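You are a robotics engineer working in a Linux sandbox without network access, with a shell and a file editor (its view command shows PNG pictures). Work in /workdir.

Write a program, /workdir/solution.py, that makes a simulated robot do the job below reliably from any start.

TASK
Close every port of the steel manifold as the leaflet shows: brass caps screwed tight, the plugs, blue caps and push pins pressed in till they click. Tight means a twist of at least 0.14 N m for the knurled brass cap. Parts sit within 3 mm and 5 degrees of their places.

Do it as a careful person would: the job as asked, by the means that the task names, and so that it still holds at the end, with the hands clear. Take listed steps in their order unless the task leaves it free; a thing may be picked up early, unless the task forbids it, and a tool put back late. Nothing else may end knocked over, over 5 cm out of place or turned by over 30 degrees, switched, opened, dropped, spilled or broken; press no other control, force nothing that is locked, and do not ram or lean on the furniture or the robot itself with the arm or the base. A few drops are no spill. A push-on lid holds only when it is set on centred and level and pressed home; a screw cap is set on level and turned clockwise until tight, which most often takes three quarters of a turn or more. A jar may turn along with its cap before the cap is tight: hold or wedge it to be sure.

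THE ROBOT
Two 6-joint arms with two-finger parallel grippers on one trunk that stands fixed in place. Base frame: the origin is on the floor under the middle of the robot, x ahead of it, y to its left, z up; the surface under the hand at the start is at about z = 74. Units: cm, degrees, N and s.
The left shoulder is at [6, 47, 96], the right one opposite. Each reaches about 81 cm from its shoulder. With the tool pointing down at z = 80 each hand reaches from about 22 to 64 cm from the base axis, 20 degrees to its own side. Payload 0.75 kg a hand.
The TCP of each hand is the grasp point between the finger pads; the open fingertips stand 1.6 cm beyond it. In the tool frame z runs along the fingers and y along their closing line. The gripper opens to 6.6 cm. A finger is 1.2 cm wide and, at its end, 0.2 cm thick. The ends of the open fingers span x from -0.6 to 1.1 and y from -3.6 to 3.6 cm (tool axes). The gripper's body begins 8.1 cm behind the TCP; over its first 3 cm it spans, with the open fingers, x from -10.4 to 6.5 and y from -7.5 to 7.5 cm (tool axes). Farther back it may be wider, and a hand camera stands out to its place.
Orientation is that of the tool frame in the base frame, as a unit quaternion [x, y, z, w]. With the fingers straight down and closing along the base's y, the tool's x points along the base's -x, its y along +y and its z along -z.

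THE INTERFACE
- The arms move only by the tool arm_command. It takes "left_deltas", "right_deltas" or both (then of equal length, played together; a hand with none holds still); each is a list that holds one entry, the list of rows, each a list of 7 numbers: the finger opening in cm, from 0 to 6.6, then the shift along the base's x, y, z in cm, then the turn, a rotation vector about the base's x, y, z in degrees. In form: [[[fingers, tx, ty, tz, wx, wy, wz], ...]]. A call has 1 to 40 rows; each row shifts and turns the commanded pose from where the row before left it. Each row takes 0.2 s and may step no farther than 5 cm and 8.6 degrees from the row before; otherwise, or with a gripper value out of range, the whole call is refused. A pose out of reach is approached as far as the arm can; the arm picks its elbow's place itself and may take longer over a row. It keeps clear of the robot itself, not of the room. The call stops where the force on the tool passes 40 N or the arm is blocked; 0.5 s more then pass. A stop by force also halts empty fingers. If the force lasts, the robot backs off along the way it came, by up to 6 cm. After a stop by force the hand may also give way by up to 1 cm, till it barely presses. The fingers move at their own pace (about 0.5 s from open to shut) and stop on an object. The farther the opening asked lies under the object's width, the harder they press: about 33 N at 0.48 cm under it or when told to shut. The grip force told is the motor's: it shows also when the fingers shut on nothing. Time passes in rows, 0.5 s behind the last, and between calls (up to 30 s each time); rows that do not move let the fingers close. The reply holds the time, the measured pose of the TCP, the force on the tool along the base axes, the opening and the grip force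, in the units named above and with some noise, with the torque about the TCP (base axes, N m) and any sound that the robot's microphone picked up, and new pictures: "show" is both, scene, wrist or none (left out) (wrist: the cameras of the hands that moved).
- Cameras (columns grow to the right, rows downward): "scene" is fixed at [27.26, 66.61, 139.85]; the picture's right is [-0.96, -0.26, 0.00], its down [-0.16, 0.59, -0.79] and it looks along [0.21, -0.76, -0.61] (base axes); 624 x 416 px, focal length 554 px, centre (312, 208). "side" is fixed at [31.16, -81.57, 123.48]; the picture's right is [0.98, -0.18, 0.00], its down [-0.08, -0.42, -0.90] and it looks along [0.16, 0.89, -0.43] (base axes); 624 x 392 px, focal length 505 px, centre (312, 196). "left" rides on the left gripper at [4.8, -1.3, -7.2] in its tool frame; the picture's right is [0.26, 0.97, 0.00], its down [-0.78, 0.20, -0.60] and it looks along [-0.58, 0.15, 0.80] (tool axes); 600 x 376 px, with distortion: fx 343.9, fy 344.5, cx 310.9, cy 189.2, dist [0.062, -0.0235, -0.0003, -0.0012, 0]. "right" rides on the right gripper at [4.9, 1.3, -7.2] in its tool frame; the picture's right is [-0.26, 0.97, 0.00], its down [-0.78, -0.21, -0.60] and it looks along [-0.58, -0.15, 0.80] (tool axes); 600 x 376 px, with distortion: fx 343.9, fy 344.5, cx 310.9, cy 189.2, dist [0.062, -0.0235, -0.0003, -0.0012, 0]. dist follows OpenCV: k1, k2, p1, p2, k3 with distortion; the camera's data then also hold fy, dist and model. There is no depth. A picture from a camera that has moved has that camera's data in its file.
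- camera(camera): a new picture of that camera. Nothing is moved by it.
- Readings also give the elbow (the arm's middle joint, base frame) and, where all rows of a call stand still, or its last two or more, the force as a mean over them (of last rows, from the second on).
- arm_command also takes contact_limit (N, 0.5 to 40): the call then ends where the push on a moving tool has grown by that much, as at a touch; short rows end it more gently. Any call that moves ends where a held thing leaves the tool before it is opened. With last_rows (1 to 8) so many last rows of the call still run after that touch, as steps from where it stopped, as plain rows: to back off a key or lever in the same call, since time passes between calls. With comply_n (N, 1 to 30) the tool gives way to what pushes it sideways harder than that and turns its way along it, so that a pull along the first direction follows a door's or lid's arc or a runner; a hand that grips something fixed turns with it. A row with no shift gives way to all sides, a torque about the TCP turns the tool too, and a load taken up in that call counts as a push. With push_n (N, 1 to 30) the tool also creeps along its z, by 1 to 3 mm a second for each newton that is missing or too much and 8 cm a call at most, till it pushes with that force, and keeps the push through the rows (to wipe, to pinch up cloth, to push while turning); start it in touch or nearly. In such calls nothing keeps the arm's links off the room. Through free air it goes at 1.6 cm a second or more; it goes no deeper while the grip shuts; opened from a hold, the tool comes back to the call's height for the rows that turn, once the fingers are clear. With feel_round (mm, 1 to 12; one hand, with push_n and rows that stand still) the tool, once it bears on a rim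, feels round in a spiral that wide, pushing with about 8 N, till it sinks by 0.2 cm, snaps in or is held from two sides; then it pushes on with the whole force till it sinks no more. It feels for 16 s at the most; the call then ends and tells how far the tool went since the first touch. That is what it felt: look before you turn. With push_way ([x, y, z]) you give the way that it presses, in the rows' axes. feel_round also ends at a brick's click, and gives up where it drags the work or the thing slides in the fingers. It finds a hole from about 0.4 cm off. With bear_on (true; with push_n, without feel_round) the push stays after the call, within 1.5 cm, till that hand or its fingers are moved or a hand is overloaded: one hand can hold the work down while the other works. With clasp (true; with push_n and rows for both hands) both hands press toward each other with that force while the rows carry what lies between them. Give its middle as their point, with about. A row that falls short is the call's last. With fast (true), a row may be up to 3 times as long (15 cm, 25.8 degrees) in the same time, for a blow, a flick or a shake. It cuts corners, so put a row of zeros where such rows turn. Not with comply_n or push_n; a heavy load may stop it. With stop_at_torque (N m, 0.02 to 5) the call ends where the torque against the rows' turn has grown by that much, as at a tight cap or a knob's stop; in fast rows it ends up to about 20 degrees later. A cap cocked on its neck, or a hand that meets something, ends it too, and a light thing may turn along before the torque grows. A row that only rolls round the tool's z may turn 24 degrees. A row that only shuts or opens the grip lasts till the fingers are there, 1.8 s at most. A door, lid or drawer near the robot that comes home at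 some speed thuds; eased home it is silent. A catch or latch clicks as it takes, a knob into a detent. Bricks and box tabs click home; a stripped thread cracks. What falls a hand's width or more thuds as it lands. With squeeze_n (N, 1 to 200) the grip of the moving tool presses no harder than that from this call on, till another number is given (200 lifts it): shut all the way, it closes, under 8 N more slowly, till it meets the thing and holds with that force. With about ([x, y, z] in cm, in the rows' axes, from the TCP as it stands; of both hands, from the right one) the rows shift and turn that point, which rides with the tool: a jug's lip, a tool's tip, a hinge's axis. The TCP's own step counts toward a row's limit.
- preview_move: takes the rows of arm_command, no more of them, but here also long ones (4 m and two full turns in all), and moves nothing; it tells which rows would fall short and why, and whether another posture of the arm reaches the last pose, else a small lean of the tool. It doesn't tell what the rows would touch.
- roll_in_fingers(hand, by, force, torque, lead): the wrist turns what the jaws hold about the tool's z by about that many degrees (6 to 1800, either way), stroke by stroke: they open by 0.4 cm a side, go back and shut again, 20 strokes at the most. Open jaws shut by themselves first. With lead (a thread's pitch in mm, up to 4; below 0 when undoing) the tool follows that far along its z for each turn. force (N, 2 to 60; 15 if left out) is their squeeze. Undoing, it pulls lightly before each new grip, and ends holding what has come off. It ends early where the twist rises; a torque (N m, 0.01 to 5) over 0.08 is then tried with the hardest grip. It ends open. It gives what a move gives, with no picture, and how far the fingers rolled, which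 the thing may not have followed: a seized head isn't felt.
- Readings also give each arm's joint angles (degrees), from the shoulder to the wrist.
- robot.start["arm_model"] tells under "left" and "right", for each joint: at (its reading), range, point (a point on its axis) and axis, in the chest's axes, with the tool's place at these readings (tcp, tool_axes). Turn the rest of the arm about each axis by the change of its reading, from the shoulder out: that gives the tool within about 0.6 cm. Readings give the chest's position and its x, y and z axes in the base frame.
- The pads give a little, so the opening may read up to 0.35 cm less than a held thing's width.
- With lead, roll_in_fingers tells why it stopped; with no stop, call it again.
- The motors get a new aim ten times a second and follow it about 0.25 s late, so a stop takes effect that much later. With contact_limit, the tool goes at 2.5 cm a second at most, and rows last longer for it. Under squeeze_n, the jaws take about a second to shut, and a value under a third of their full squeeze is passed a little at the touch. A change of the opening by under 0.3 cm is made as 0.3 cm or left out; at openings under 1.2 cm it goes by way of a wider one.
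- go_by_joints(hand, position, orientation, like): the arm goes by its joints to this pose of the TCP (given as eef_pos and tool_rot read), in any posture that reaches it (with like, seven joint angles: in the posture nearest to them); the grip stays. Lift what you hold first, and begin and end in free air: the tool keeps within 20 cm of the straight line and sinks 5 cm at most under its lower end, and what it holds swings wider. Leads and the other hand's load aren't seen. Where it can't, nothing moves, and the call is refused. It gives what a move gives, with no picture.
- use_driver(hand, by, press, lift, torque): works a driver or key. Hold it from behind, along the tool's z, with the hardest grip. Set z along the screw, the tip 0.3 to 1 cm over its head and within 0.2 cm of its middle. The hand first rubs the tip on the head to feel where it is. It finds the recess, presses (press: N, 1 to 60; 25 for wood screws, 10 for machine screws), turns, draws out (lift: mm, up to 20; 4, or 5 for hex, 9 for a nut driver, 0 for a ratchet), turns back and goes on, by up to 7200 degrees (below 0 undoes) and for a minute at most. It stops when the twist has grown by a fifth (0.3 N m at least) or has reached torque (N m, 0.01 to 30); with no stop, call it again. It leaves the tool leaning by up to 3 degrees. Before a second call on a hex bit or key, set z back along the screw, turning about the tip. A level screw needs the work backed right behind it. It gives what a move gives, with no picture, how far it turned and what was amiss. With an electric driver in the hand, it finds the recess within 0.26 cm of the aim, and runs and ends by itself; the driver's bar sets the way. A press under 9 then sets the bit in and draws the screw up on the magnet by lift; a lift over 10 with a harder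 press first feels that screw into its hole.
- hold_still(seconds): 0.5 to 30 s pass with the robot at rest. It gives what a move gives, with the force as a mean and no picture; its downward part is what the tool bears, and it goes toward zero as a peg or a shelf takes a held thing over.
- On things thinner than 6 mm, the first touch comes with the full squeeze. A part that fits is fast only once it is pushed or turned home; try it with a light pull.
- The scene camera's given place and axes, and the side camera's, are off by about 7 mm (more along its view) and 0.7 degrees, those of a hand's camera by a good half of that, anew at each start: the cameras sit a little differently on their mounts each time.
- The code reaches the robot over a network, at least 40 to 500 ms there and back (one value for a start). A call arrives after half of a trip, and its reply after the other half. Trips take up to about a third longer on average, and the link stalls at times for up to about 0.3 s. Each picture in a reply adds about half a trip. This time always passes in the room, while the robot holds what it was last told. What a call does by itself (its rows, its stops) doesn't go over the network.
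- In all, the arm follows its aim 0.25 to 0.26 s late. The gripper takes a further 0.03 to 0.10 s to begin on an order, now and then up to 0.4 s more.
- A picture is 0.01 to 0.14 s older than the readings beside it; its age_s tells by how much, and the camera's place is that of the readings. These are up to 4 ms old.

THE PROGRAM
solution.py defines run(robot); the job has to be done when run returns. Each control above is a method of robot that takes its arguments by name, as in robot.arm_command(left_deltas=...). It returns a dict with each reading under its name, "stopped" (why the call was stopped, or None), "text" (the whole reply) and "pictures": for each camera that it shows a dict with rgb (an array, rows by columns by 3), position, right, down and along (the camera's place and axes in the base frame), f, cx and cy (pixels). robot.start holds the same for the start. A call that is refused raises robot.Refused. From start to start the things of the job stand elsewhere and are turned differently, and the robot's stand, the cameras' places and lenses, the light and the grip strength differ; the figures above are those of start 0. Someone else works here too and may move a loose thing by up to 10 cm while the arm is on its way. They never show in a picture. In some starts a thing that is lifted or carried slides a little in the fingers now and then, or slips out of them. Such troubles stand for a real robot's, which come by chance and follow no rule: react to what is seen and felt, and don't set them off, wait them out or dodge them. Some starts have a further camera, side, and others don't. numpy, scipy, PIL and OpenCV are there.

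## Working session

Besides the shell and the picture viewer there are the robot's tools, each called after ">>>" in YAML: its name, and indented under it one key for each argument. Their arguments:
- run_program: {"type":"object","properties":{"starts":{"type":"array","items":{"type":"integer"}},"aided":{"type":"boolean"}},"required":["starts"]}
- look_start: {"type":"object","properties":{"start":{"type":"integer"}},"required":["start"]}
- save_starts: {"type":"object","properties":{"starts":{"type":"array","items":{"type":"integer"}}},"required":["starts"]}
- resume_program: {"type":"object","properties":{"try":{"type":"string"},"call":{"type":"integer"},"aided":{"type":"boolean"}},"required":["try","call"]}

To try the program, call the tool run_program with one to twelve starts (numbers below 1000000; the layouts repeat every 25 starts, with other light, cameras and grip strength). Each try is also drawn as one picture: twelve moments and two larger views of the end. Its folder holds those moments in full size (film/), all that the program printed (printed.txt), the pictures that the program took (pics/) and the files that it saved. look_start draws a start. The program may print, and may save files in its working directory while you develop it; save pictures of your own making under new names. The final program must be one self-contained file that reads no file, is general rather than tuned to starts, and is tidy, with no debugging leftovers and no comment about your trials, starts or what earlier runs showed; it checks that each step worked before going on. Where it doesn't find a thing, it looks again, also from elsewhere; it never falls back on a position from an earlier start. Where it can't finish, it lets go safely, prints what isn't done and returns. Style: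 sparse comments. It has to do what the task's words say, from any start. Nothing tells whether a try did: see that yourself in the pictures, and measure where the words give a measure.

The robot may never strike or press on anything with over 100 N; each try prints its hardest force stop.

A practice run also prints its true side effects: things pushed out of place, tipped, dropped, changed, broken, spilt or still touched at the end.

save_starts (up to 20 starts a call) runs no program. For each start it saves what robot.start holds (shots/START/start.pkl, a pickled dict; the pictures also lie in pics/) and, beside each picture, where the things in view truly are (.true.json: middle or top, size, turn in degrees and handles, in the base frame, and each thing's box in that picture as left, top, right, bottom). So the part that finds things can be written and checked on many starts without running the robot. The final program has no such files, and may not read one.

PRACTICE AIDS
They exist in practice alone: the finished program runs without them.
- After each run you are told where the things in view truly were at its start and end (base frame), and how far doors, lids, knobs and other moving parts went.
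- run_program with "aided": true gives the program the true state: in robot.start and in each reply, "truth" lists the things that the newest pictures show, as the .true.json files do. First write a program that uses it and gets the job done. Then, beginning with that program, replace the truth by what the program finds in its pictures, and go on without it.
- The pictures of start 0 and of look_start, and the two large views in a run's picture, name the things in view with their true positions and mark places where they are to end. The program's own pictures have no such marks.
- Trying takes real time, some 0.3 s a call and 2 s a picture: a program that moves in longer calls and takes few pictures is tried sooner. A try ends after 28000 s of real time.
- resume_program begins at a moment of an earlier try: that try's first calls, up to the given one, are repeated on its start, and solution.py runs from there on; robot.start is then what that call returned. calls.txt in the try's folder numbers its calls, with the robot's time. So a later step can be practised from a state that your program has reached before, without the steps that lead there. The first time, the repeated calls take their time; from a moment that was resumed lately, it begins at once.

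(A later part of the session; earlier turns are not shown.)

```bash
cd /workdir; cat dev/p4.py
```

```text
# ---------------------------------------------------------------- planning

NEAREST = 26.0
SHOULDER_LIMIT = 70.0


class Obstacles:
    """The table and upright prisms round the convex bodies on it."""

    def __init__(self, table, bodies):
        prisms = [(0, 0, 0, 1e3, 1e3, 0, table)]
        for body in bodies:
            plan = body[:, :2].astype(np.float32)
            (centre, radius), (middle, size, angle) = cv2.minEnclosingCircle(plan), cv2.minAreaRect(plan)
            if np.pi * radius ** 2 < size[0] * size[1]:
                prisms.append((*centre, 0, 0, 0, radius, body[:, 2].max()))
            else:
                prisms.append((*middle, np.radians(angle), size[0] / 2, size[1] / 2, 0, body[:, 2].max()))
        self.prisms = np.array(prisms, float)

    def gaps(self, points):
        """The distance of each point (rows) from each prism (columns)."""
        x, y, angle, a, b, radius, top = self.prisms.T
        dx, dy, over = points[:, :1] - x, points[:, 1:2] - y, points[:, 2:] - top
        u = np.abs(dx * np.cos(angle) + dy * np.sin(angle)) - a
        v = np.abs(dy * np.cos(angle) - dx * np.sin(angle)) - b
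        beside = np.hypot(u.clip(0), v.clip(0)) - radius
        return np.hypot(beside.clip(0), over.clip(0))

    def room(self, points, p, R):
        """The least gap to each prism of points on the tool; far from the fingertips a gap counts less."""
        placed = p + points @ R.T
        low = placed[:, 2] < self.prisms[:, 6].max() + 3
        doubt = 1 + 0.1 * np.linalg.norm(points[low] - vec(0, 0, 1.7), axis=1)
        return (self.gaps(placed[low]) / doubt[:, None]).min(0, initial=3.0)


class Grasp(Part):
    """An upright part in the tool's frame; a strong roll, for nooks, goes with narrower margins."""

    def __init__(self, kind, tilt, roll=0.0, back=0.0):
        nook = abs(roll) > 9
        self.width, self.opening = kind.width, min(kind.width + (1.2 if nook else 1.9), 6.6)
        x, R = 0.27 + 0.4 * min(tilt / 45, 1), lean(0, tilt, roll)
        height = kind.low - 0.2 * nook + (0.75 - x) * np.sin(np.radians(tilt)) + self.opening / 2 * abs(R[2, 1])
        super().__init__(kind, vec(x, 0, 1.74) - R.T @ vec(-back, 0, height), R.T)
        self.pivot = kind.height - 0.4
        self.cost = ((tilt - 10) / 15 if kind is BRASS else tilt / 45) ** 2 + 0.1 * back ** 2 + abs(roll) / 3


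class Clasp(Part):
    """A fallen part in the tool's frame, with its waist between the fingertips."""

    def __init__(self, kind, tilt):
        R = lean(0, tilt).T
        super().__init__(kind, vec(0.25, 0, 1.38) - kind.waist * R[:, 2], R)
        self.width, self.opening, self.pivot, self.cost = kind.girth, min(kind.girth + 1.6, 6.6), kind.waist, 0.0


@lru_cache(maxsize=None)
def grasps(kind, *rolls):
    backs = (-0.5, 1.2, kind.points[:, 0].max() - 0.95) if kind.oblong else (0.0,)
    return [Grasp(kind, tilt, roll, back) for roll in rolls for back in backs for tilt in range(8, 53, 4)]


def pinched(held, pivot):
    """A part in the tool's frame as the closing pads centre it and square it up."""
    axis = held.R[:, 2]
    R = held.R if held.kind.oblong else turn(np.degrees(np.cross(axis, unit(axis * (1, 0, 1))))) @ held.R
    return Part(held.kind, (held.t + pivot * axis) * (1, 0, 1) - pivot * R[:, 2], R)


def tool_for(held, t, R):
    """The tool's pose that gives the held part the pose (t, R)."""
    tool = R @ held.R.T
    return t - tool @ held.t, tool


def strain(arm, p, R):
    """How awkward a pose is for the arm."""
    if R[2, 2] > -0.5:
        return np.inf
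    q = arm.chain.joints(p, R)
    if not 14 < q[4] < 120 or abs(q[3]) > 100 or abs(q[5]) > 160 or q[2] < arm.chain.CRANK + 5 \
            or min(p[0], p[0] - arm.chain.hand * R[0, 2]) < NEAREST:
        return np.inf
    if q[1] > 58:
        read = arm.joints_for(p, R, 1)
        q[1:3] = read[1] + max(arm.calibration.joint_offsets(arm)[1], 0), read[2]
    spare, bend = SHOULDER_LIMIT - q[1], q[2] - arm.chain.CRANK
    if spare < 0.8 or bend < 16:
        return np.inf
    return 6 / spare + (30 / bend) ** 3 + (q[3] / 70) ** 2 + (12 / q[4]) ** 2 + (q[5] / 200) ** 2


def best_stance(arm, held, part, obstacles, opening, swing=0.0, least_room=0.12):
    """The (cost, turn) that the tool best holds the part with, of the turns that leave it as it is."""
    if part.kind.oblong or 5 < part.tilt < 175:
        stances = [part.R, part.R @ rz(180)]
    else:
        ways = arm.chain.way_to(part.t) + (np.arange(-16, 17, 8) if swing else np.arange(-120, 121, 5))
        stances = [rz(way) @ ry(180 * (part.tilt > 90)) for way in ways]
    offsets = np.linspace(-swing, swing, 5) if swing else (0.0,)
    poses = [[tool_for(held, part.t, rz(offset) @ R) for offset in offsets] for R in stances]
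    points, best = gripper_points(arm.hand, round(opening, 1)), (np.inf, None)
    for cost, k in sorted((max(strain(arm, *pose) for pose in sweep), k) for k, sweep in enumerate(poses)):
        if cost >= best[0]:
            break
        sweep = poses[k] + [arm.above(*poses[k][-1], 1.5)]
        room = np.min([obstacles.room(points, *pose) for pose in sweep], 0)
        if room.min() > least_room:
            best = min(best, (cost + np.sum(0.12 / room ** 2 * (1 - room / 1.2).clip(0)), stances[k]), key=lambda b: b[0])
    return best


def cheapest(options):
    """The possible ones of (cost, ...) options, by cost."""
    return sorted((option for option in options if option[0] < np.inf), key=lambda option: option[0])


def sights(arm, point, obstacles, best_tilt=-10, best_offset=0, distance=25.0):
    """The (cost, arm, tool pose) that show a point in the hand camera."""
    options, points = [], gripper_points(arm.hand, 6.6)
    for tilt in range(-10, 41, 5):
        for offset in range(-60, 61, 15):
            R = lean(arm.chain.way_to(point) + offset, tilt)
            ray = R @ arm.mount[1][:, 2]
            p = point - distance * ray - R @ arm.mount[0]
            cost = strain(arm, p, R) + abs(tilt - best_tilt) / 12 + abs(offset - best_offset) / 40
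            if cost < np.inf and obstacles.room(points, p, R).min() > 1.5:
                blocked = obstacles.gaps(point - np.arange(1.5, 12.0)[:, None] * ray)[:, 1:].min() < 0.3
                options.append((cost + 5 * blocked, arm, (p, R)))
    return cheapest(options)


class Bench:
    """What stands where: the manifold, its closed ports and the loose parts."""

    def __init__(self, calibration, arms):
        self.calibration, self.arms = calibration, arms
        self.loose, self.closed = {}, []

    @property
    def table(self):
        return self.calibration.x[2] - THICKNESS

    def seat(self, port):
        return port.seat.carried(*self.calibration.manifold())

    def slab(self, shrink=0.0):
        t, M = self.calibration.manifold()
        depth, length = HALF_DEPTH - shrink, HALF_LENGTH - shrink
        return [t + corners((-depth, depth), (-length, length), (-THICKNESS, -shrink)) @ M.T]

    def fittings(self, but=None):
        """The bodies that stand on the manifold."""
        t, M = self.calibration.manifold()
        bodies = [body for port in PORTS if port is not but
                  for body in (port.seat.bodies() + port.stud[:1] if port in self.closed else port.stud)]
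        return [t + body @ M.T for body in bodies]

    def others(self, but=None):
        """The bodies of the loose parts."""
        return [body for part in self.loose if part not in self.with_load(but) for body in part.bodies()]

    def with_load(self, part):
        """A part and the pins that it bears."""
        bears = part is not None and part.kind is HOLDER
        return [part] + [pin for pin in self.loose if bears and any(self.same(pin, place) for place in pins_in(part))]

    def obstacles(self, part=None, port=None):
        return Obstacles(self.table, self.slab() + self.fittings(port) + self.others(part))

    def clear_view(self, view, part):
        """The view with all but one part as screens."""
        return view.behind(self.slab() + self.fittings() + self.others(part))

    def fallen(self, part):
        """Whether a part is not simply standing on the mat or in the holder."""
        return part.tilt > 5 or part.t[2] > self.table + HOLDER.height + 0.5

    def note(self, view):
        """Brings the standing parts up to date with a picture."""
        fallen = [part for part in self.loose if self.fallen(part)]
        view = view.behind(self.slab(0.15) + self.fittings() + [body for part in fallen for body in part.bodies()])
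        found = [(part, score) for part, score in detect(view, self.table)
                 if self.in_bounds(part.t) and not any(self.same(part, other) for other in fallen)]
        for old in [part for part in self.loose if part not in fallen]:
            points = view.local(old.bodies()[-1])
            if not any(self.same(old, part) for part, _ in found) and norm(old.t - view.t) < 42 \
                    and view.shows(view.pixels(points), 12).all() and view.behind(self.others(old)).sees(points).mean() > 0.55:
                say(1, 'gone', old.kind.name, old.t)
                del self.loose[old]
        for part, score in found:
            twins = [old for old in self.loose if self.same(old, part)]
            if score > 0.72 and all(score > self.loose[old] - 0.05 or norm(old.t - part.t) > 0.8 for old in twins):
                for old in twins:
                    del self.loose[old]
                self.loose[part] = score

    def strays(self, view, kind):
        """The (place, view, blob) of what has a kind's colour and size, and is no part that is known."""
        t, M = self.calibration.manifold()
        known = [part for part in self.loose if not (kind is PIN and part.kind is HOLDER)]
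        view = view.behind(self.fittings() + [body for part in known for body in part.bodies()] + self.slab() * (kind is PIN))
        ground = view.silhouette([view.local(body) for body in self.slab() + self.others()])
        for blob in patches(view, kind, ground):
            place = view.on_level(middle_of(blob), t[2] + kind.waist)[0]
            on_top = np.all(np.abs((place - t) @ M)[:2] < (HALF_DEPTH, HALF_LENGTH)) and (blob & ground).sum() > 0.4 * blob.sum()
            if not on_top:
                place = view.on_level(middle_of(blob), self.table + kind.waist)[0]
            size = np.sqrt(blob.sum()) * norm(place - view.t) / view.focal[0] / kind.radius
            if 0.8 < size < 3.4 and self.in_bounds(place):
                seen = view if on_top or view.sees(view.local(place[None]))[0] else view.behind(self.slab())
                yield place, seen, blob

    @staticmethod
    def same(a, b):
        return (a.kind is PIN) == (b.kind is PIN) and norm(a.middle - b.middle) < 0.45 * (a.kind.width + b.kind.width) + 0.6

    def in_bounds(self, t):
        return min(norm(t - arm.chain.shoulder) for arm in self.arms) < 86 and t[0] > 22

    def ways_in(self, port):
        """The (cost, arm, grasp) with which a part can be set into a port."""
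        kind, seat, obstacles = port.kind, self.seat(port), self.obstacles(None, port)
        rolls = (-7, -4, 0, 4, 7) if kind is COVER else (0,)
        return cheapest((grasp.cost + best_stance(arm, grasp, seat, obstacles, grasp.width + 1, port.swing)[0], arm, grasp)
                        for arm in self.arms for grasp in grasps(kind, *rolls))

    def ways_up(self, part):
        """The (cost, arm, grasp) with which a loose part can be taken up; the tight ways only where no other works."""
        kind, obstacles = part.kind, self.obstacles(part)
        if part.tilt > 5:
            clasps = [Clasp(kind, tilt) for tilt in range(-180, 180, 5)]
            tiers = (clasps, 0.1), (clasps, 0.02)
        elif kind.oblong:
            tiers = (grasps(kind, 0), 0.12), (grasps(kind, -7, 7), 0.05)
        else:
            tiers = (grasps(kind, 0), 0.12), (grasps(kind, -18, -10, 10, 18), 0.12), (grasps(kind, -25, -18, 18, 25), 0.02)
        for choice, room in tiers:
            ways = cheapest((grasp.cost + best_stance(arm, grasp, part, obstacles, grasp.opening, 0, room)[0], arm, grasp)
                            for arm in self.arms for grasp in choice)
            if ways:
                return ways
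        return []

    def spots(self, kind, part):
        """Free places on the mat, the handiest first."""
        t, M = self.calibration.manifold()
        grid = np.array([(x, y, self.table) for x in np.arange(33, 58, 2.0) for y in np.arange(-30, 31, 2.0)])
        gaps = self.obstacles(part).gaps(grid)[:, 1:].min(1) - kind.radius
        cost = np.linalg.norm(grid[:, :2] - vec(t[0] - 15, t[1] / 2), axis=1) / 10 + 8 / gaps.clip(0.1)
        return [grid[k] for k in np.argsort(cost) if gaps[k] > 2.0]

    def plan(self, port):
        """The next move toward closing a port: (cost, arm, grasp, part, where to set it down or None)."""
        kind = port.kind
        parts = [part for part in self.loose if part.kind is kind]
        for part in parts:
            if part.tilt > (100 if kind is PIN else 5) or self.fallen(part) and kind is not PIN:
                return (cheapest(self.turnings(part)) or [None])[0]
        endings, plans = self.ways_in(port)[:12], []
        for part in parts:
            obstacles = self.obstacles(part)
            plans += [(cost + best_stance(arm, grasp, part, obstacles, grasp.opening)[0], arm, grasp, part, None)
                      for cost, arm, grasp in endings]
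        if endings and min([plan[0] for plan in plans], default=np.inf) > endings[0][0] + (12 if kind is PIN else 4):
            if kind is PIN:
                parts = [part for part in parts if self.fallen(part)] \
                    + [part for part in self.loose if len(self.with_load(part)) > 1]
            plans += [plan for part in parts for plan in self.relays(part, endings[:12 if part.kind is PIN else 2])]
        return (cheapest(plans) or [None])[0]

    def relays(self, part, endings):
        """Plans that first carry a part to where one of the endings can take it, or its pins, up."""
        kind, obstacles, plans, starts = part.kind, self.obstacles(part), [], self.ways_up(part)[:3]
        turns = [rz(yaw) @ part.R for yaw in {COVER: range(0, 180, 15), PIN: range(0, 360, 20)}.get(kind, (0,))]
        for spot in self.spots(kind, part)[:150 if starts else 0]:
            for there in (resting(kind, spot, R) for R in turns):
                rest = max(min(cost + best_stance(arm, grasp, wanted, obstacles, grasp.opening)[0] for cost, arm, grasp in endings)
                           for wanted in (pins_in(there) if kind is HOLDER else [there]))
                if rest < np.inf:
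                    plans += [(3 + rest + cost + best_stance(arm, grasp, there, obstacles, grasp.width + 1)[0] / 2,
                               arm, grasp, part, there) for cost, arm, grasp in starts]
            if len({tuple(plan[4].middle.round(1)) for plan in plans if plan[0] < np.inf}) >= (25 if kind is COVER else 8):
                break
        return plans

    def turnings(self, part):
        """Plans that lay a fallen part on a free spot, turned as far toward upright as one grasp allows."""
        kind, obstacles, starts = part.kind, self.obstacles(part), self.ways_up(part)
        spots = self.spots(kind, part)[:16:4]
        for rest in kind.rests:
            plans = []
            for short in (0, 10, 20) if kind in (BRASS, BLUE) else (0, 8):
                for spot in spots:
                    for yaw in range(0, 360, 20) if rest + short or kind.oblong else (0,):
                        there = resting(kind, spot, rz(yaw) @ ry(rest + short))
                        plans += [((short / 8) ** 2 + cost + best_stance(arm, grasp, there, obstacles, grasp.width + 1)[0],
                                   arm, grasp, part, there) for cost, arm, grasp in starts]
            if cheapest(plans):
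                return plans
        return []
```

```bash
cd /workdir; cat dev/p5.py; cat dev/hook.py
```

```text
# ---------------------------------------------------------------- the job

# For the left arm, mirrored for the right: (place from the manifold's middle, tilt, swing).
CALIBRATION_POSES = (((-12, 8, 15), 0, 0), ((-8, 4, 13), 15, 0), ((-6, 2, 10), 15, 20), ((-3, 3, 7), 22, 0),
                     ((-4, 10, 8), 32, -10), ((-3, 3, 6), 40, -15))
# For the left arm, mirrored for the right: (place, heading, tilt).
SURVEY_POSES = (((44, 32, 100), -5, -10), ((50, 20, 99), -35, -5), ((28, 18, 100), -25, -5), ((26, 7, 100), -15, -5),
                ((26, 34, 100), -10, -5))
PARKED = (32, 40, 100)
# Aims round a port: away from the shoulder, and sideways.
SEARCH = ((0, 0), (-0.2, 0), (0.2, 0), (0, 0.2), (0, -0.2), (-0.45, 0), (0.45, 0))
PITCH = 0.21


class Job:
    def __init__(self, robot):
        self.robot = robot
        self.calibration = Calibration()
        self.arms = [Arm(robot, hand, self.calibration) for hand in HANDS]
        self.bench = Bench(self.calibration, self.arms)
        self.borrowed = None

    # ------------------------------------------------------------ getting about

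    def travel(self, arm, p, R):
        """Takes the tool to a pose, over whatever stands in the way, with the other arm parked."""
        for other in self.arms:
            if other is not arm:
                self.park(other)
        self.fly(arm, p, R)

    def park(self, arm):
        p = vec(*PARKED) * arm.mirror
        if norm(arm.pose()[0] - p) > 5:
            self.fly(arm, p, lean(arm.chain.way_to(p), 0))

    def fly(self, arm, p, R):
        bench, start = self.bench, arm.pose()
        obstacles = Obstacles(bench.table + 2.6, bench.slab() + bench.fittings() + bench.others())
        points = np.concatenate([gripper_points(arm.hand, round(arm.width, 1))] + (arm.held.bodies() if arm.held else []))
        for level in np.arange(min(start[0][2], p[2]), 112, 1.0):
            ends = [(vec(*t[:2], max(t[2], level)), turned) for t, turned in (start, (p, R))]
            a, b = (arm.chain.joints(*end) for end in ends)
            poses = [arm.chain.pose(q) for q in np.linspace(a, b, int(np.abs(b - a).max() / 4) + 2)]
            if all(obstacles.room(points, *pose).min() > 1.2 for pose in poses):
                break
        if ends[0][0][2] > start[0][2] + 0.2:
            arm.move(ends[0], step=1.5)
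        arm.move(*poses[1:], step=4.0)
        if ends[1][0][2] > p[2] + 0.2:
            arm.move((p, R), step=1.5)

    # ------------------------------------------------------------ looking

    def find_manifold(self):
        views = [View(picture) for picture in self.robot.start["pictures"].values()]
        _, middle, yaw, _ = search_manifold(views, vec(50, 0, 74 + THICKNESS), 19, range(-30, 31, 5), cell=0.5)
        self.calibration.x[:4] = np.r_[middle, yaw]
        for arm in self.arms:
            TAG[0] = 'calibrate'
            arm.grip(6.6)
            if not any(self.calibrate(arm, vec(*shift)) for shift in ((0, 0, 0), (-4, 4, 3), (-4, -6, 3))):
                raise Trouble(f"the {arm.hand} camera does not find the manifold")
            self.survey(arm)
        say(1, 'manifold', self.calibration.x[:4])

    def calibrate(self, arm, shift):
        """Looks at the manifold from several sides, to learn where the arm truly is."""
        calibration, seen = self.calibration, 0
        for place, tilt, swing in CALIBRATION_POSES:
            t, M = calibration.manifold()
            p = t + (place + shift) * arm.mirror
            R = lean(arm.chain.way_to(p) + swing * arm.mirror[1], tilt)
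            p -= unit(p - arm.chain.shoulder) * max(arm.chain.wrist_distance(p, R) - 58, 0)
            self.travel(arm, p, R)
            if not seen and not arm.find_mount():
                continue
            view, guesses = arm.look(), [None]
            if not seen:
                _, middle, yaw, scale = search_manifold([view], t, 9, calibration.x[3] + np.arange(-12, 13, 2),
                                                        (0.9, 0.95, 1, 1.05, 1.1))
                middle = view.t + (middle - view.t) / scale
                guesses = [np.r_[M.T @ (middle - t) + (x, y, 0), 0, 0, yaw - calibration.x[3]]
                           for x in (0, -1, 1) for y in (0, -1, 1)]
            seen += calibration.observe(arm, view.behind(self.bench.fittings()) if seen else view,
                                        (14, 10, 6, 4, 3, 2), guesses, 0.68)
        return seen >= 4

    def survey(self, arm, shift=(0, 0, 0)):
        TAG[0] = 'survey'
        arm.opening = 6.6
        for place, way, tilt in SURVEY_POSES:
            self.travel(arm, (vec(*place) + shift) * arm.mirror, lean(way * arm.mirror[1], tilt))
            self.bench.note(arm.look())

    def look_at(self, arm, point, part=None, choice=0):
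        """Takes a fresh look at a place on the bench."""
        TAG[0] = 'inspect'
        poses = sights(arm, point, self.bench.obstacles(part))
        if not poses:
            return None
        arm.opening = 6.6
        self.travel(arm, *poses[min(choice, len(poses) - 1)])
        view = arm.look()
        self.bench.note(view)
        return view

    def inspect(self, arm, part):
        """Gives a loose part as a fresh look shows it, if it still stands there."""
        bench, view = self.bench, self.look_at(arm, part.t + UP, part)
        part = next((new for new in bench.loose if new.kind is part.kind and norm(new.t - part.t) < 1.2), None)
        if part and view and part.kind is PIN:
            seen, fit = fit_part(bench.clear_view(view, part), part, (0.5, 0.5, 0.02), (0.01,) * 3, (8, 5, 3, 2))
            say(1, 'pin', fit.hits, fit.share, fit.x[:3], true(arm, seen))
            if fit.share > 0.6:
                part.t = seen.t
        return part

    def watch(self, arm, port=None):
        """Looks where the held part sits in the fingers and, near a port, where the manifold is."""
        self.feel(arm)
        view, (p, R) = arm.look(), arm.pose()
        for leeway, reaches in ((1, (6, 4, 3, 2)), (2.5, (20, 12, 6, 3, 2))):
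            seen, fit = fit_part(view, arm.held.carried(p, R), leeway * vec(0.15, 0.03, 0.15),
                                 leeway * vec(arm.askew, 4, arm.askew), reaches, R)
            if fit.share > 0.6 and fit.hits > 20:
                arm.held = seen.within(p, R)
                break
        say(1, 'held', leeway, fit.hits, fit.share, fit.x, 'at', seen.t, true(arm, seen))
        if port:
            self.calibration.observe(arm, view.behind(self.bench.fittings() + arm.held.carried(p, R).bodies()), (6, 4, 3, 2))

    @staticmethod
    def feel(arm):
        if not arm.holds():
            raise Trouble(f"the {arm.held.kind.name} does not sit in the fingers")

    # ------------------------------------------------------------ handling

    def way_for(self, arm, held, part, obstacles, opening, swing=0.0):
        way = best_way(arm, held, part, obstacles, opening, swing, 0.02)[1]
        if way is None:
            raise Trouble(f"the {arm.hand} arm has no room for the {part.kind.name}")
        return way

    def pick(self, arm, grasp, part):
        bench, kind = self.bench, part.kind
        TAG[0] = 'pick ' + kind.name
        way = self.way_for(arm, grasp, part, bench.obstacles(part), grasp.opening)
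        seen, leeway = Part(kind, part.t, rz(way)), 0.5
        arm.opening = grasp.opening
        self.travel(arm, *arm.above(*tool_for(grasp, seen.t, way), 5))
        for height in (3.2, 1.7, 0.7, 0):
            arm.sink(*tool_for(grasp, seen.t, heading(seen.R[:, 0])), [height])
            view = bench.clear_view(arm.look(), part)
            if height > 2 and not view.shows(view.project(seen.bodies()[-1])).all():
                continue
            start = Part(kind, (*seen.t[:2], part.t[2]), seen.R)
            new, fit = fit_part(view, start, (leeway, leeway, 0.06), (0.01, 0.01, 10 * leeway if kind.oblong else 0.01),
                                (20, 12, 6, 3, 2) if leeway > 0.3 else (8, 5, 3, 2))
            say(1, 'sink', height, fit.hits, fit.share, fit.x, 'at', new.t, true(arm, new))
            if fit.share > (0.5 if leeway > 0.3 else 0.4) and fit.hits >= 15:
                seen, leeway = new, leeway / 2.5
            elif height < 2 and (leeway > 0.3 or fit.share < 0.2):
                raise Trouble(f"the {kind.name} is no longer where it was")
        arm.held = pinched(seen.within(*arm.pose()))
        arm.askew = 0.3 + 25 * abs(grasp.R[1, 2])
        arm.shut()
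        say(1, 'gripped', arm.width, 'off', arm.held.t - grasp.t, turn_of(arm.held.R @ grasp.R.T))
        if not arm.holds():
            arm.held = None
            arm.grip(grasp.opening)
            raise Trouble(f"the fingers missed the {kind.name}")
        for taken in bench.with_load(part):
            del bench.loose[taken]
        p, R = arm.pose()
        arm.move((p + 3 * UP, R), step=0.6)
        self.watch(arm)

    def descend(self, arm, place, way, heights, port=None):
        """Takes the held part down to where place() says, as the pictures correct it."""
        for height in heights:
            arm.sink(*tool_for(arm.held, place(), way), [height])
            self.watch(arm, port)
        arm.sink(*tool_for(arm.held, place(), way), [0])

    def let_go(self, arm):
        """Opens the fingers and lifts them off."""
        arm.grip(min(arm.width + 1.1, 6.6))
        arm.held = None
        p, R = arm.pose()
        arm.move((p + 2.2 * UP, R), step=0.5)

    def set_down(self, arm, there):
        kind = there.kind
        TAG[0] = 'set down'
        way = self.way_for(arm, arm.held, there, self.bench.obstacles(), kind.release)
        self.travel(arm, *arm.above(*tool_for(arm.held, there.t, way), 4.4))
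        self.descend(arm, lambda: there.t, way, (2.5, 1, 0.4))
        arm.move(tool_for(arm.held, there.t - 0.1 * UP, way), still=2)
        self.let_go(arm)
        self.look_at(arm, there.t + UP)

    def gap(self, arm, port):
        """How far the held part is from its seat."""
        return arm.held.carried(*arm.pose()).t - self.bench.seat(port).t

    def lower(self, arm, port, way, offset):
        """Lowers the held part toward its seat, till it meets resistance."""
        seat, bottom = self.bench.seat(port).t + offset, 0.5 * (port.kind is BRASS)
        for level in np.linspace(port.depth, bottom, int((port.depth - bottom) / 0.36) + 2)[1:]:
            arm.move(tool_for(arm.held, seat + level * UP, way), still=2)
            say(1, 'lower', level, self.gap(arm, port), arm.sounds)
            if self.gap(arm, port)[2] > level + 0.3:
                break

    def press(self, arm, port, way, offset, forces):
        """Presses ever harder, till the part clicks."""
        p, R = tool_for(arm.held, self.bench.seat(port).t + offset, way)
        for force in forces:
            if "snap" not in arm.sounds:
                arm.follow([(vec(*p[:2], arm.pose()[0][2] - 0.05), R)], load=-force * UP, still=3)
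                say(1, 'press', force, self.gap(arm, port), arm.sounds, arm.stopped)
                self.feel(arm)
                if arm.stopped:
                    break

    def enter(self, arm, port, way):
        """Feels for the port round the aim, till the part has sunk onto or into it."""
        bench, kind = self.bench, port.kind
        outward = rz(arm.chain.way_to(bench.seat(port).t))
        self.travel(arm, *arm.above(*tool_for(arm.held, bench.seat(port).t + port.depth * UP, way), 4.4))
        for k, (ahead, aside) in enumerate(SEARCH):
            offset = outward @ vec(ahead, aside, 0)
            self.descend(arm, lambda: bench.seat(port).t + offset + port.depth * UP, way,
                         (1.1, 0.4) if k else (3.2, 2, 1, 0.4), port)
            say(1, 'entry', self.gap(arm, port))
            arm.sounds = ""
            self.lower(arm, port, way, offset)
            self.press(arm, port, way, offset, (2, 5, 8) if kind in (RED, YELLOW) else (2, 5))
            if self.gap(arm, port)[2] < max(port.depth - 0.38, 0.22):
                return
            say(1, 'missed', port.name, self.gap(arm, port))
            arm.ease(1.8)
        raise Trouble(f"the {kind.name} does not find its port")

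    def offset_from_seat(self, arm, port):
        """Looks how far the part that was let go is from its seat; gives None if it is not seen there."""
        bench, seat = self.bench, self.bench.seat(port)
        view = arm.look().behind(bench.slab() + bench.fittings(port))
        seen, fit = fit_part(view, seat, (0.06, 0.06, 0.35), (1, 1, 1), (12, 6, 3, 2))
        say(1, 'SEATED', port.name, fit.hits, fit.share, fit.x[:3], true(arm, seen))
        return seen.t - seat.t if fit.share > 0.5 else None

    def screw(self, arm, port, way):
        """Turns the cap home in strokes that swing the leaning tool round its axis."""
        seat, grasp, swing, twists = self.bench.seat(port).t, arm.held, port.swing, []
        height = float(np.clip(self.gap(arm, port)[2] - 0.1, 0.4, 0.7))
        for stroke in range(26):
            if stroke:
                arm.held = None
                arm.grip(BRASS.release + 0.2)
                arm.move(*[tool_for(grasp, seat + (height + lift) * UP, way + swing * share)
                           for share, lift in ((-1, 0.5), (-0.5, 0.8), (0, 1), (0.5, 1), (1.1, 1))])
                arm.sink(*tool_for(grasp, seat + height * UP, way + swing), (0.4, 0))
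                arm.shut()
                if abs(arm.width - BRASS.width) > 0.4:
                    raise Trouble("the brass cap has come off")
            angles = np.arange(5, 2 * swing + 1, 5)
            arm.follow([tool_for(grasp, seat + max(height - PITCH * angle / 360, 0) * UP, way + swing - angle)
                        for angle in angles], still=2, stop_at_torque=0.3)
            twists.append(0.5 if arm.stopped else -arm.torque @ arm.pose()[1][:, 2])
            height = max(height - PITCH * swing / 180, 0)
            gap = grasp.carried(*arm.pose()).t - seat
            say(1, 'stroke', stroke, twists[-1], gap, arm.force, arm.stopped)
            if not stroke and (gap[2] > port.depth - 0.35 or norm(gap[:2]) > 0.45):
                arm.ease(2)
                return False
            if height < 0.1 and min(twists[-2:]) > max(np.median(twists) + 0.09, 0.17):
                return True
        self.let_go(arm)
        raise Trouble("the brass cap does not get tight")

    def fit_into(self, arm, port):
        bench, kind = self.bench, port.kind
        TAG[0] = 'fit ' + port.name
        for attempt in range(3):
            way = self.way_for(arm, arm.held, bench.seat(port), bench.obstacles(None, port), kind.release, port.swing)
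            self.enter(arm, port, way + port.swing)
            if kind not in (BRASS, COVER):
                self.press(arm, port, way, np.zeros(3), range(8, 28 + 3 * attempt, 3))
            if kind is COVER or (self.screw(arm, port, way) if kind is BRASS else "snap" in arm.sounds):
                break
            say(0, 'again', port.name, self.gap(arm, port))
            arm.ease(2.5)
            self.watch(arm)
        else:
            raise Trouble(f"the {kind.name} does not go home")
        arm.ease(0.05)
        say(1, 'home', arm.held and self.gap(arm, port))
        self.let_go(arm)
        self.offset_from_seat(arm, port)
        bench.closed.append(port)

    def recover(self):
        """Frees the fingers after a mishap and looks where things have got to."""
        for arm in self.arms:
            p, R = arm.pose()
            if p[2] > self.bench.table + 22 and not arm.held:
                continue
            say(0, 'recover', arm.hand, p, arm.width)
            if arm.held and arm.width > 0.4:
                kind = arm.held.kind
                arm.ease(2.5)
                self.set_down(arm, Part(kind, self.bench.spots(kind, None)[0], arm.held.carried(p, R).R))
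                continue
            arm.held = None
            arm.grip(min(arm.width + 1.1, 6.6) if arm.opening == 0 else arm.opening)
            arm.ease(3)
            self.look_at(arm, vec(*p[:2], self.bench.table + 1))
            say(0, 'after', [true(arm, Part(k, p)) for k in [LOST[0]]])

    def close(self, port):
        LOST[0] = port.kind
        for attempt in range(8):
            try:
                plan = self.bench.plan(port)
                if plan is None:
                    say(0, 'no plan', port.name, [(p.kind.name, p.t) for p in self.bench.loose if p.kind is port.kind])
                    for arm in self.arms:
                        self.survey(arm)
                    continue
                cost, arm, grasp, part, there = plan
                say(1, 'PLAN', port.name, cost, arm.hand, np.degrees(np.arccos(-grasp.R[2, 2])), part.t, there and there.t)
                part = self.inspect(arm, part)
                if part is None:
                    continue
                if part.kind is HOLDER and not self.borrowed:
                    self.borrowed = arm, grasp, part
                self.pick(arm, grasp, part)
                if not there:
                    return self.fit_into(arm, port)
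                self.set_down(arm, there)
            except Trouble as trouble:
                say(0, 'TROUBLE', port.name, trouble)
                self.recover()
        raise Trouble("no more tries")

    def put_back(self):
        arm, grasp, home = self.borrowed
        holder = self.inspect(arm, next(part for part in self.bench.loose if part.kind is HOLDER))
        self.pick(arm, grasp, holder)
        self.set_down(arm, home)
        self.borrowed = None


LOST = [None]
def main(robot):
    job = Job(robot)
    job.find_manifold()
    say(1, [(p.kind.name, p.t, round(s, 2)) for p, s in job.bench.loose.items()])
    for step in STEPS:
        for port in step:
            job.close(port)
        if job.borrowed:
            job.put_back()
    for arm in job.arms:
        job.park(arm)


# ---- dev only
import pickle, traceback, time
np.set_printoptions(precision=2, suppress=True, linewidth=200)
LOG = []
TAG = ['']
NOTES = []
class Spy:
    def __init__(s, robot):
        s._r = robot; s.start = robot.start; s.Refused = robot.Refused
    def __getattr__(s, name):
        def call(**kw):
            r = getattr(s._r, name)(**kw)
            k = dict(r)
            if k.get('pictures'):
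                k['pictures'] = {c: dict(p, rgb=cv2.imencode('.png', p['rgb'])[1]) for c, p in k['pictures'].items()}
            LOG.append((name, TAG[0], kw, k, None)); return r
        return call
SAID = []
def say(level, *a):
    line = f'[{len(LOG)}] ' + ' '.join(str(np.round(x, 2)) if isinstance(x, (float, np.floating)) else str(x) for x in a)
    SAID.append(line)
    if level == 0: print(line)
NAMES = {BRASS: 'knurled brass cap', BLUE: 'thread cap', RED: 'large port plug', YELLOW: 'small port plug', PIN: 'push pin', COVER: 'valve face cover', HOLDER: 'push pin holder'}
def true(arm, part):
    T = arm.reply.get('truth') or []
    if isinstance(T, dict): T = T.get('things', [])
    T = [t for t in T if t['name'] == NAMES[part.kind]]
    if not T: return ''
    mt, M = arm.calibration.manifold(); true_t = vec(55.7, 1 if mt[1] > -4 else -9, 78.5)
    mine = lambda t: mt + M @ (vec(*t['centre']) - true_t)
    t = min(T, key=lambda t: norm(mine(t) - part.t))
    d = mine(t) - part.t - part.R @ vec(0, 0, part.kind.height / 2 - (part.kind is PIN) * .94)
    return f"TRUE-me {d} z{t['foot_top_z']} yaw {t['yaw']} tilt {t['tilt']}"

def run(robot):
    t0 = time.process_time()
    try: main(Spy(robot))
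    except Exception: traceback.print_exc(file=__import__('sys').stdout)
    finally:
        pickle.dump((dict(robot.start), LOG, NOTES), open('log.pkl', 'wb'))
        open('said.txt', 'w').write('\n'.join(SAID) + '\n')
        print('calls', len(LOG), 'cpu', round(time.process_time() - t0))
try: SOURCE = open(__file__).read()
except Exception: SOURCE = ''
```

```bash
cd /workdir; grep -h "gone\|no plan" runs/019_start*/said.txt runs/018_start*/said.txt | head -40; echo; grep -H SEATED runs/019_start*/said.txt | sed 's/runs.//; s/said.txt//' | cut -c1-150 | head -70
```

```text
[19] gone push pin [67.19 23.29 76.55]
[193] no plan M2 []
[198] gone pin holder [66.98 26.29 73.99]
[198] gone push pin [67.36 24.13 76.59]
[435] no plan M2 []
[457] no plan M2 []
[479] no plan M2 []
[501] no plan M2 []
[523] no plan M2 []
[566] gone blue cap [ 37.74 -24.77  74.  ]
[19] gone pin holder [64.13 25.54 73.93]
[19] gone push pin [63.38 23.47 76.53]
[174] gone cover [50.53 20.02 73.94]
[323] no plan valve face []
[329] gone pin holder [64.25 25.78 73.97]
[329] gone push pin [63.5  23.72 76.57]
[172] gone cover [51.26 23.36 74.  ]
[326] no plan valve face []
[359] gone cover [51.17 23.4  74.05]
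[254] no plan M2 []
[276] no plan M2 []
[298] no plan M2 []
[320] no plan M2 []
[342] no plan M2 []
[364] no plan M2 []

019_start100/:[193] SEATED M1 75 0.81 [-0.   -0.03 -0.02] TRUE-me [ 0.    0.03 -0.  ] z[79.3, 81.1] yaw -23.0 tilt 0
019_start106/:[171] SEATED M1 77 0.81 [ 0.01 -0.07  0.03] TRUE-me [-0.01  0.07 -0.05] z[79.3, 81.1] yaw -4.0 tilt 0
019_start107/:[171] SEATED M1 74 0.78 [ 0.02 -0.01  0.01] TRUE-me [-0.02  0.01 -0.03] z[79.3, 81.1] yaw -47.0 tilt 0
019_start107/:[323] SEATED M2 71 0.78 [ 0.04 -0.    0.02] TRUE-me [-0.04  0.   -0.04] z[79.3, 81.1] yaw -117.0 tilt 0
019_start107/:[359] SEATED valve face 67 0.74 [-0.   -0.01  0.03] TRUE-me [ 0.    0.01 -0.03] z[78.5, 79.9] yaw -89.0 tilt 0
019_start107/:[399] SEATED right pin hole 32 0.63 [-0.01  0.01  0.16] TRUE-me [ 0.   -0.01 -0.09] z[78.0, 81.1] yaw -118.0 tilt 1
019_start107/:[441] SEATED left pin hole 38 0.76 [0.01 0.02 0.09] TRUE-me [-0.01 -0.01 -0.12] z[78.0, 81.1] yaw -110.0 tilt 0
019_start107/:[511] SEATED X 78 0.8 [ 0.02 -0.04  0.  ] TRUE-me [-0.02  0.04  0.05] z[79.3, 81.0] yaw -84.0 tilt 0
019_start107/:[551] SEATED Y 84 0.88 [0.06 0.03 0.03] TRUE-me [-0.06 -0.03  0.02] z[79.3, 81.0] yaw -176.0 tilt 0
019_start107/:[623] SEATED P 46 0.9 [ 0.02  0.01 -0.  ] TRUE-me [-0.02 -0.01  0.02] z[77.4, 80.1] yaw -64.0 tilt 2
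019_start107/:[665] SEATED T 44 0.86 [ 0.04  0.01 -0.01] TRUE-me [-0.04 -0.01  0.03] z[77.4, 80.1] yaw -102.0 tilt 2
019_start107/:[706] SEATED A 39 0.87 [ 0.01 -0.01  0.02] TRUE-me [-0.01  0.01 -0.  ] z[77.4, 80.0] yaw -78.0 tilt 0
019_start107/:[748] SEATED L 40 0.89 [-0.   -0.    0.04] TRUE-me [ 0.    0.   -0.02] z[77.4, 80.0] yaw -73.0 tilt 1
019_start107/:[786] SEATED B 32 0.8 [-0.    0.    0.03] TRUE-me [ 0.   -0.   -0.01] z[77.4, 80.0] yaw -105.0 tilt 1
019_start108/:[171] SEATED M1 78 0.87 [ 0.1  -0.05  0.04] TRUE-me [-0.1   0.05 -0.06] z[79.3, 81.1] yaw -9.0 tilt 0
019_start108/:[324] SEATED M2 74 0.79 [ 0.01 -0.03  0.04] TRUE-me [-0.01  0.03 -0.06] z[79.3, 81.1] yaw -139.0 tilt 0
019_start108/:[362] SEATED valve face 73 0.83 [ 0.05 -0.05  0.04] TRUE-me [-0.05 -0.05 -0.04] z[78.5, 79.9] yaw -90.0 tilt 0
019_start108/:[402] SEATED right pin hole 31 0.86 [0.02 0.   0.03] TRUE-me [-0.02  0.   -0.06] z[78.0, 81.1] yaw -131.0 tilt 0
019_start108/:[441] SEATED left pin hole 35 0.97 [0.01 0.02 0.04] TRUE-me [-0.01 -0.02  0.03] z[78.0, 81.1] yaw -128.0 tilt 1
019_start108/:[481] SEATED X 76 0.81 [ 0.04 -0.03  0.02] TRUE-me [-0.04  0.03  0.03] z[79.3, 81.0] yaw -116.0 tilt 0
019_start108/:[520] SEATED Y 84 0.88 [0.05 0.02 0.01] TRUE-me [-0.05 -0.02  0.04] z[79.3, 81.0] yaw 53.0 tilt 0
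019_start108/:[590] SEATED P 39 0.87 [ 0.03 -0.    0.01] TRUE-me [-0.03  0.    0.01] z[77.4, 80.0] yaw -59.0 tilt 1
019_start108/:[632] SEATED T 50 0.91 [ 0.04  0.01 -0.06] TRUE-me [-0.04 -0.01  0.08] z[77.4, 80.0] yaw -75.0 tilt 0
019_start108/:[672] SEATED A 42 0.89 [-0.   -0.02  0.06] TRUE-me [ 0.    0.02 -0.04] z[77.4, 80.0] yaw -125.0 tilt 2
019_start108/:[713] SEATED L 36 0.84 [-0.01 -0.01 -0.  ] TRUE-me [0.01 0.01 0.02] z[77.4, 79.9] yaw -117.0 tilt 0
019_start108/:[755] SEATED B 37 0.9 [ 0.  0. -0.] TRUE-me [-0.   -0.    0.02] z[77.4, 79.9] yaw -63.0 tilt 0
019_start110/:[185] SEATED M1 75 0.66 [-0.01 -0.   -0.03] TRUE-me [0.01 0.   0.01] z[79.3, 81.1] yaw -68.0 tilt 0
019_start110/:[337] SEATED M2 76 0.76 [ 0.06 -0.01 -0.02] TRUE-me [-0.06  0.01 -0.  ] z[79.3, 81.1] yaw -124.0 tilt 0
019_start110/:[406] SEATED valve face 90 0.87 [0.12 0.03 0.13] TRUE-me [-0.02 -0.03 -0.13] z[78.5, 79.9] yaw -90.0 tilt 0
019_start110/:[479] SEATED right pin hole 36 0.9 [ 0.02 -0.    0.02] TRUE-me [-0.02 -0.    0.05] z[78.0, 81.1] yaw -82.0 tilt 0
019_start110/:[520] SEATED left pin hole 35 0.83 [-0.01 -0.04  0.06] TRUE-me [0.01 0.03 0.01] z[78.0, 81.1] yaw -87.0 tilt 1
019_start110/:[606] SEATED X 79 0.8 [0.03 0.05 0.01] TRUE-me [-0.03 -0.05  0.04] z[79.3, 81.0] yaw 62.0 tilt 0
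019_start110/:[644] SEATED Y 74 0.75 [ 0.05  0.01 -0.01] TRUE-me [-0.05 -0.01  0.06] z[79.3, 81.0] yaw -30.0 tilt 0
019_start110/:[718] SEATED P 51 0.86 [ 0.05 -0.01  0.01] TRUE-me [-0.05  0.01  0.01] z[77.4, 80.1] yaw -27.0 tilt 3
019_start110/:[760] SEATED T 41 0.8 [ 0.07 -0.   -0.03] TRUE-me [-0.07  0.    0.05] z[77.4, 79.9] yaw -39.0 tilt 0
019_start110/:[801] SEATED A 38 0.86 [-0.    0.02 -0.01] TRUE-me [ 0.   -0.02  0.03] z[77.4, 80.0] yaw -19.0 tilt 1
019_start110/:[842] SEATED L 39 0.89 [ 0.    0.01 -0.04] TRUE-me [-0.   -0.01  0.06] z[77.4, 80.0] yaw -56.0 tilt 1
019_start110/:[883] SEATED B 44 0.92 [-0.   -0.02  0.  ] TRUE-me [0.   0.02 0.02] z[77.4, 80.0] yaw -150.0 tilt 2
019_start111/:[171] SEATED M1 69 0.74 [ 0.01 -0.02 -0.02] TRUE-me [-0.01  0.02 -0.  ] z[79.3, 81.1] yaw -58.0 tilt 0
019_start111/:[323] SEATED M2 63 0.61 [ 0.03 -0.03 -0.03] TRUE-me [-0.03  0.03  0.01] z[79.3, 81.1] yaw -113.0 tilt 0
019_start111/:[383] SEATED valve face 80 0.84 [ 0.03 -0.05 -0.02] TRUE-me [0.07 0.05 0.02] z[78.5, 79.9] yaw -90.0 tilt 0
019_start111/:[422] SEATED right pin hole 31 0.74 [0.02 0.02 0.05] TRUE-me [-0.02 -0.01  0.02] z[78.0, 81.1] yaw -99.0 tilt 1
019_start111/:[464] SEATED left pin hole 39 1.0 [0.01 0.   0.05] TRUE-me [-0.01 -0.01  0.02] z[78.1, 81.1] yaw -119.0 tilt 1
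019_start111/:[503] SEATED X 82 0.8 [ 0.03 -0.02  0.  ] TRUE-me [-0.03  0.02  0.05] z[79.3, 81.0] yaw -104.0 tilt 0
019_start111/:[543] SEATED Y 81 0.79 [0.05 0.   0.02] TRUE-me [-0.05 -0.    0.03] z[79.3, 81.0] yaw -80.0 tilt 0
019_start111/:[616] SEATED P 43 0.84 [ 0.02 -0.04 -0.04] TRUE-me [-0.02  0.04  0.06] z[77.4, 80.0] yaw 34.0 tilt 0
019_start111/:[710] SEATED T 41 0.72 [ 0.05  0.03 -0.06] TRUE-me [-0.05 -0.03  0.08] z[77.4, 79.9] yaw -32.0 tilt 0
019_start111/:[752] SEATED A 39 0.85 [-0.01  0.02  0.02] TRUE-me [ 0.01 -0.02  0.  ] z[77.4, 80.0] yaw -60.0 tilt 1
019_start111/:[791] SEATED L 44 0.92 [ 0.04 -0.01  0.01] TRUE-me [-0.04  0.01  0.01] z[77.4, 80.0] yaw -53.0 tilt 2
019_start111/:[830] SEATED B 32 0.78 [ 0.02  0.02 -0.04] TRUE-me [-0.02 -0.02  0.06] z[77.4, 79.9] yaw -96.0 tilt 0
```

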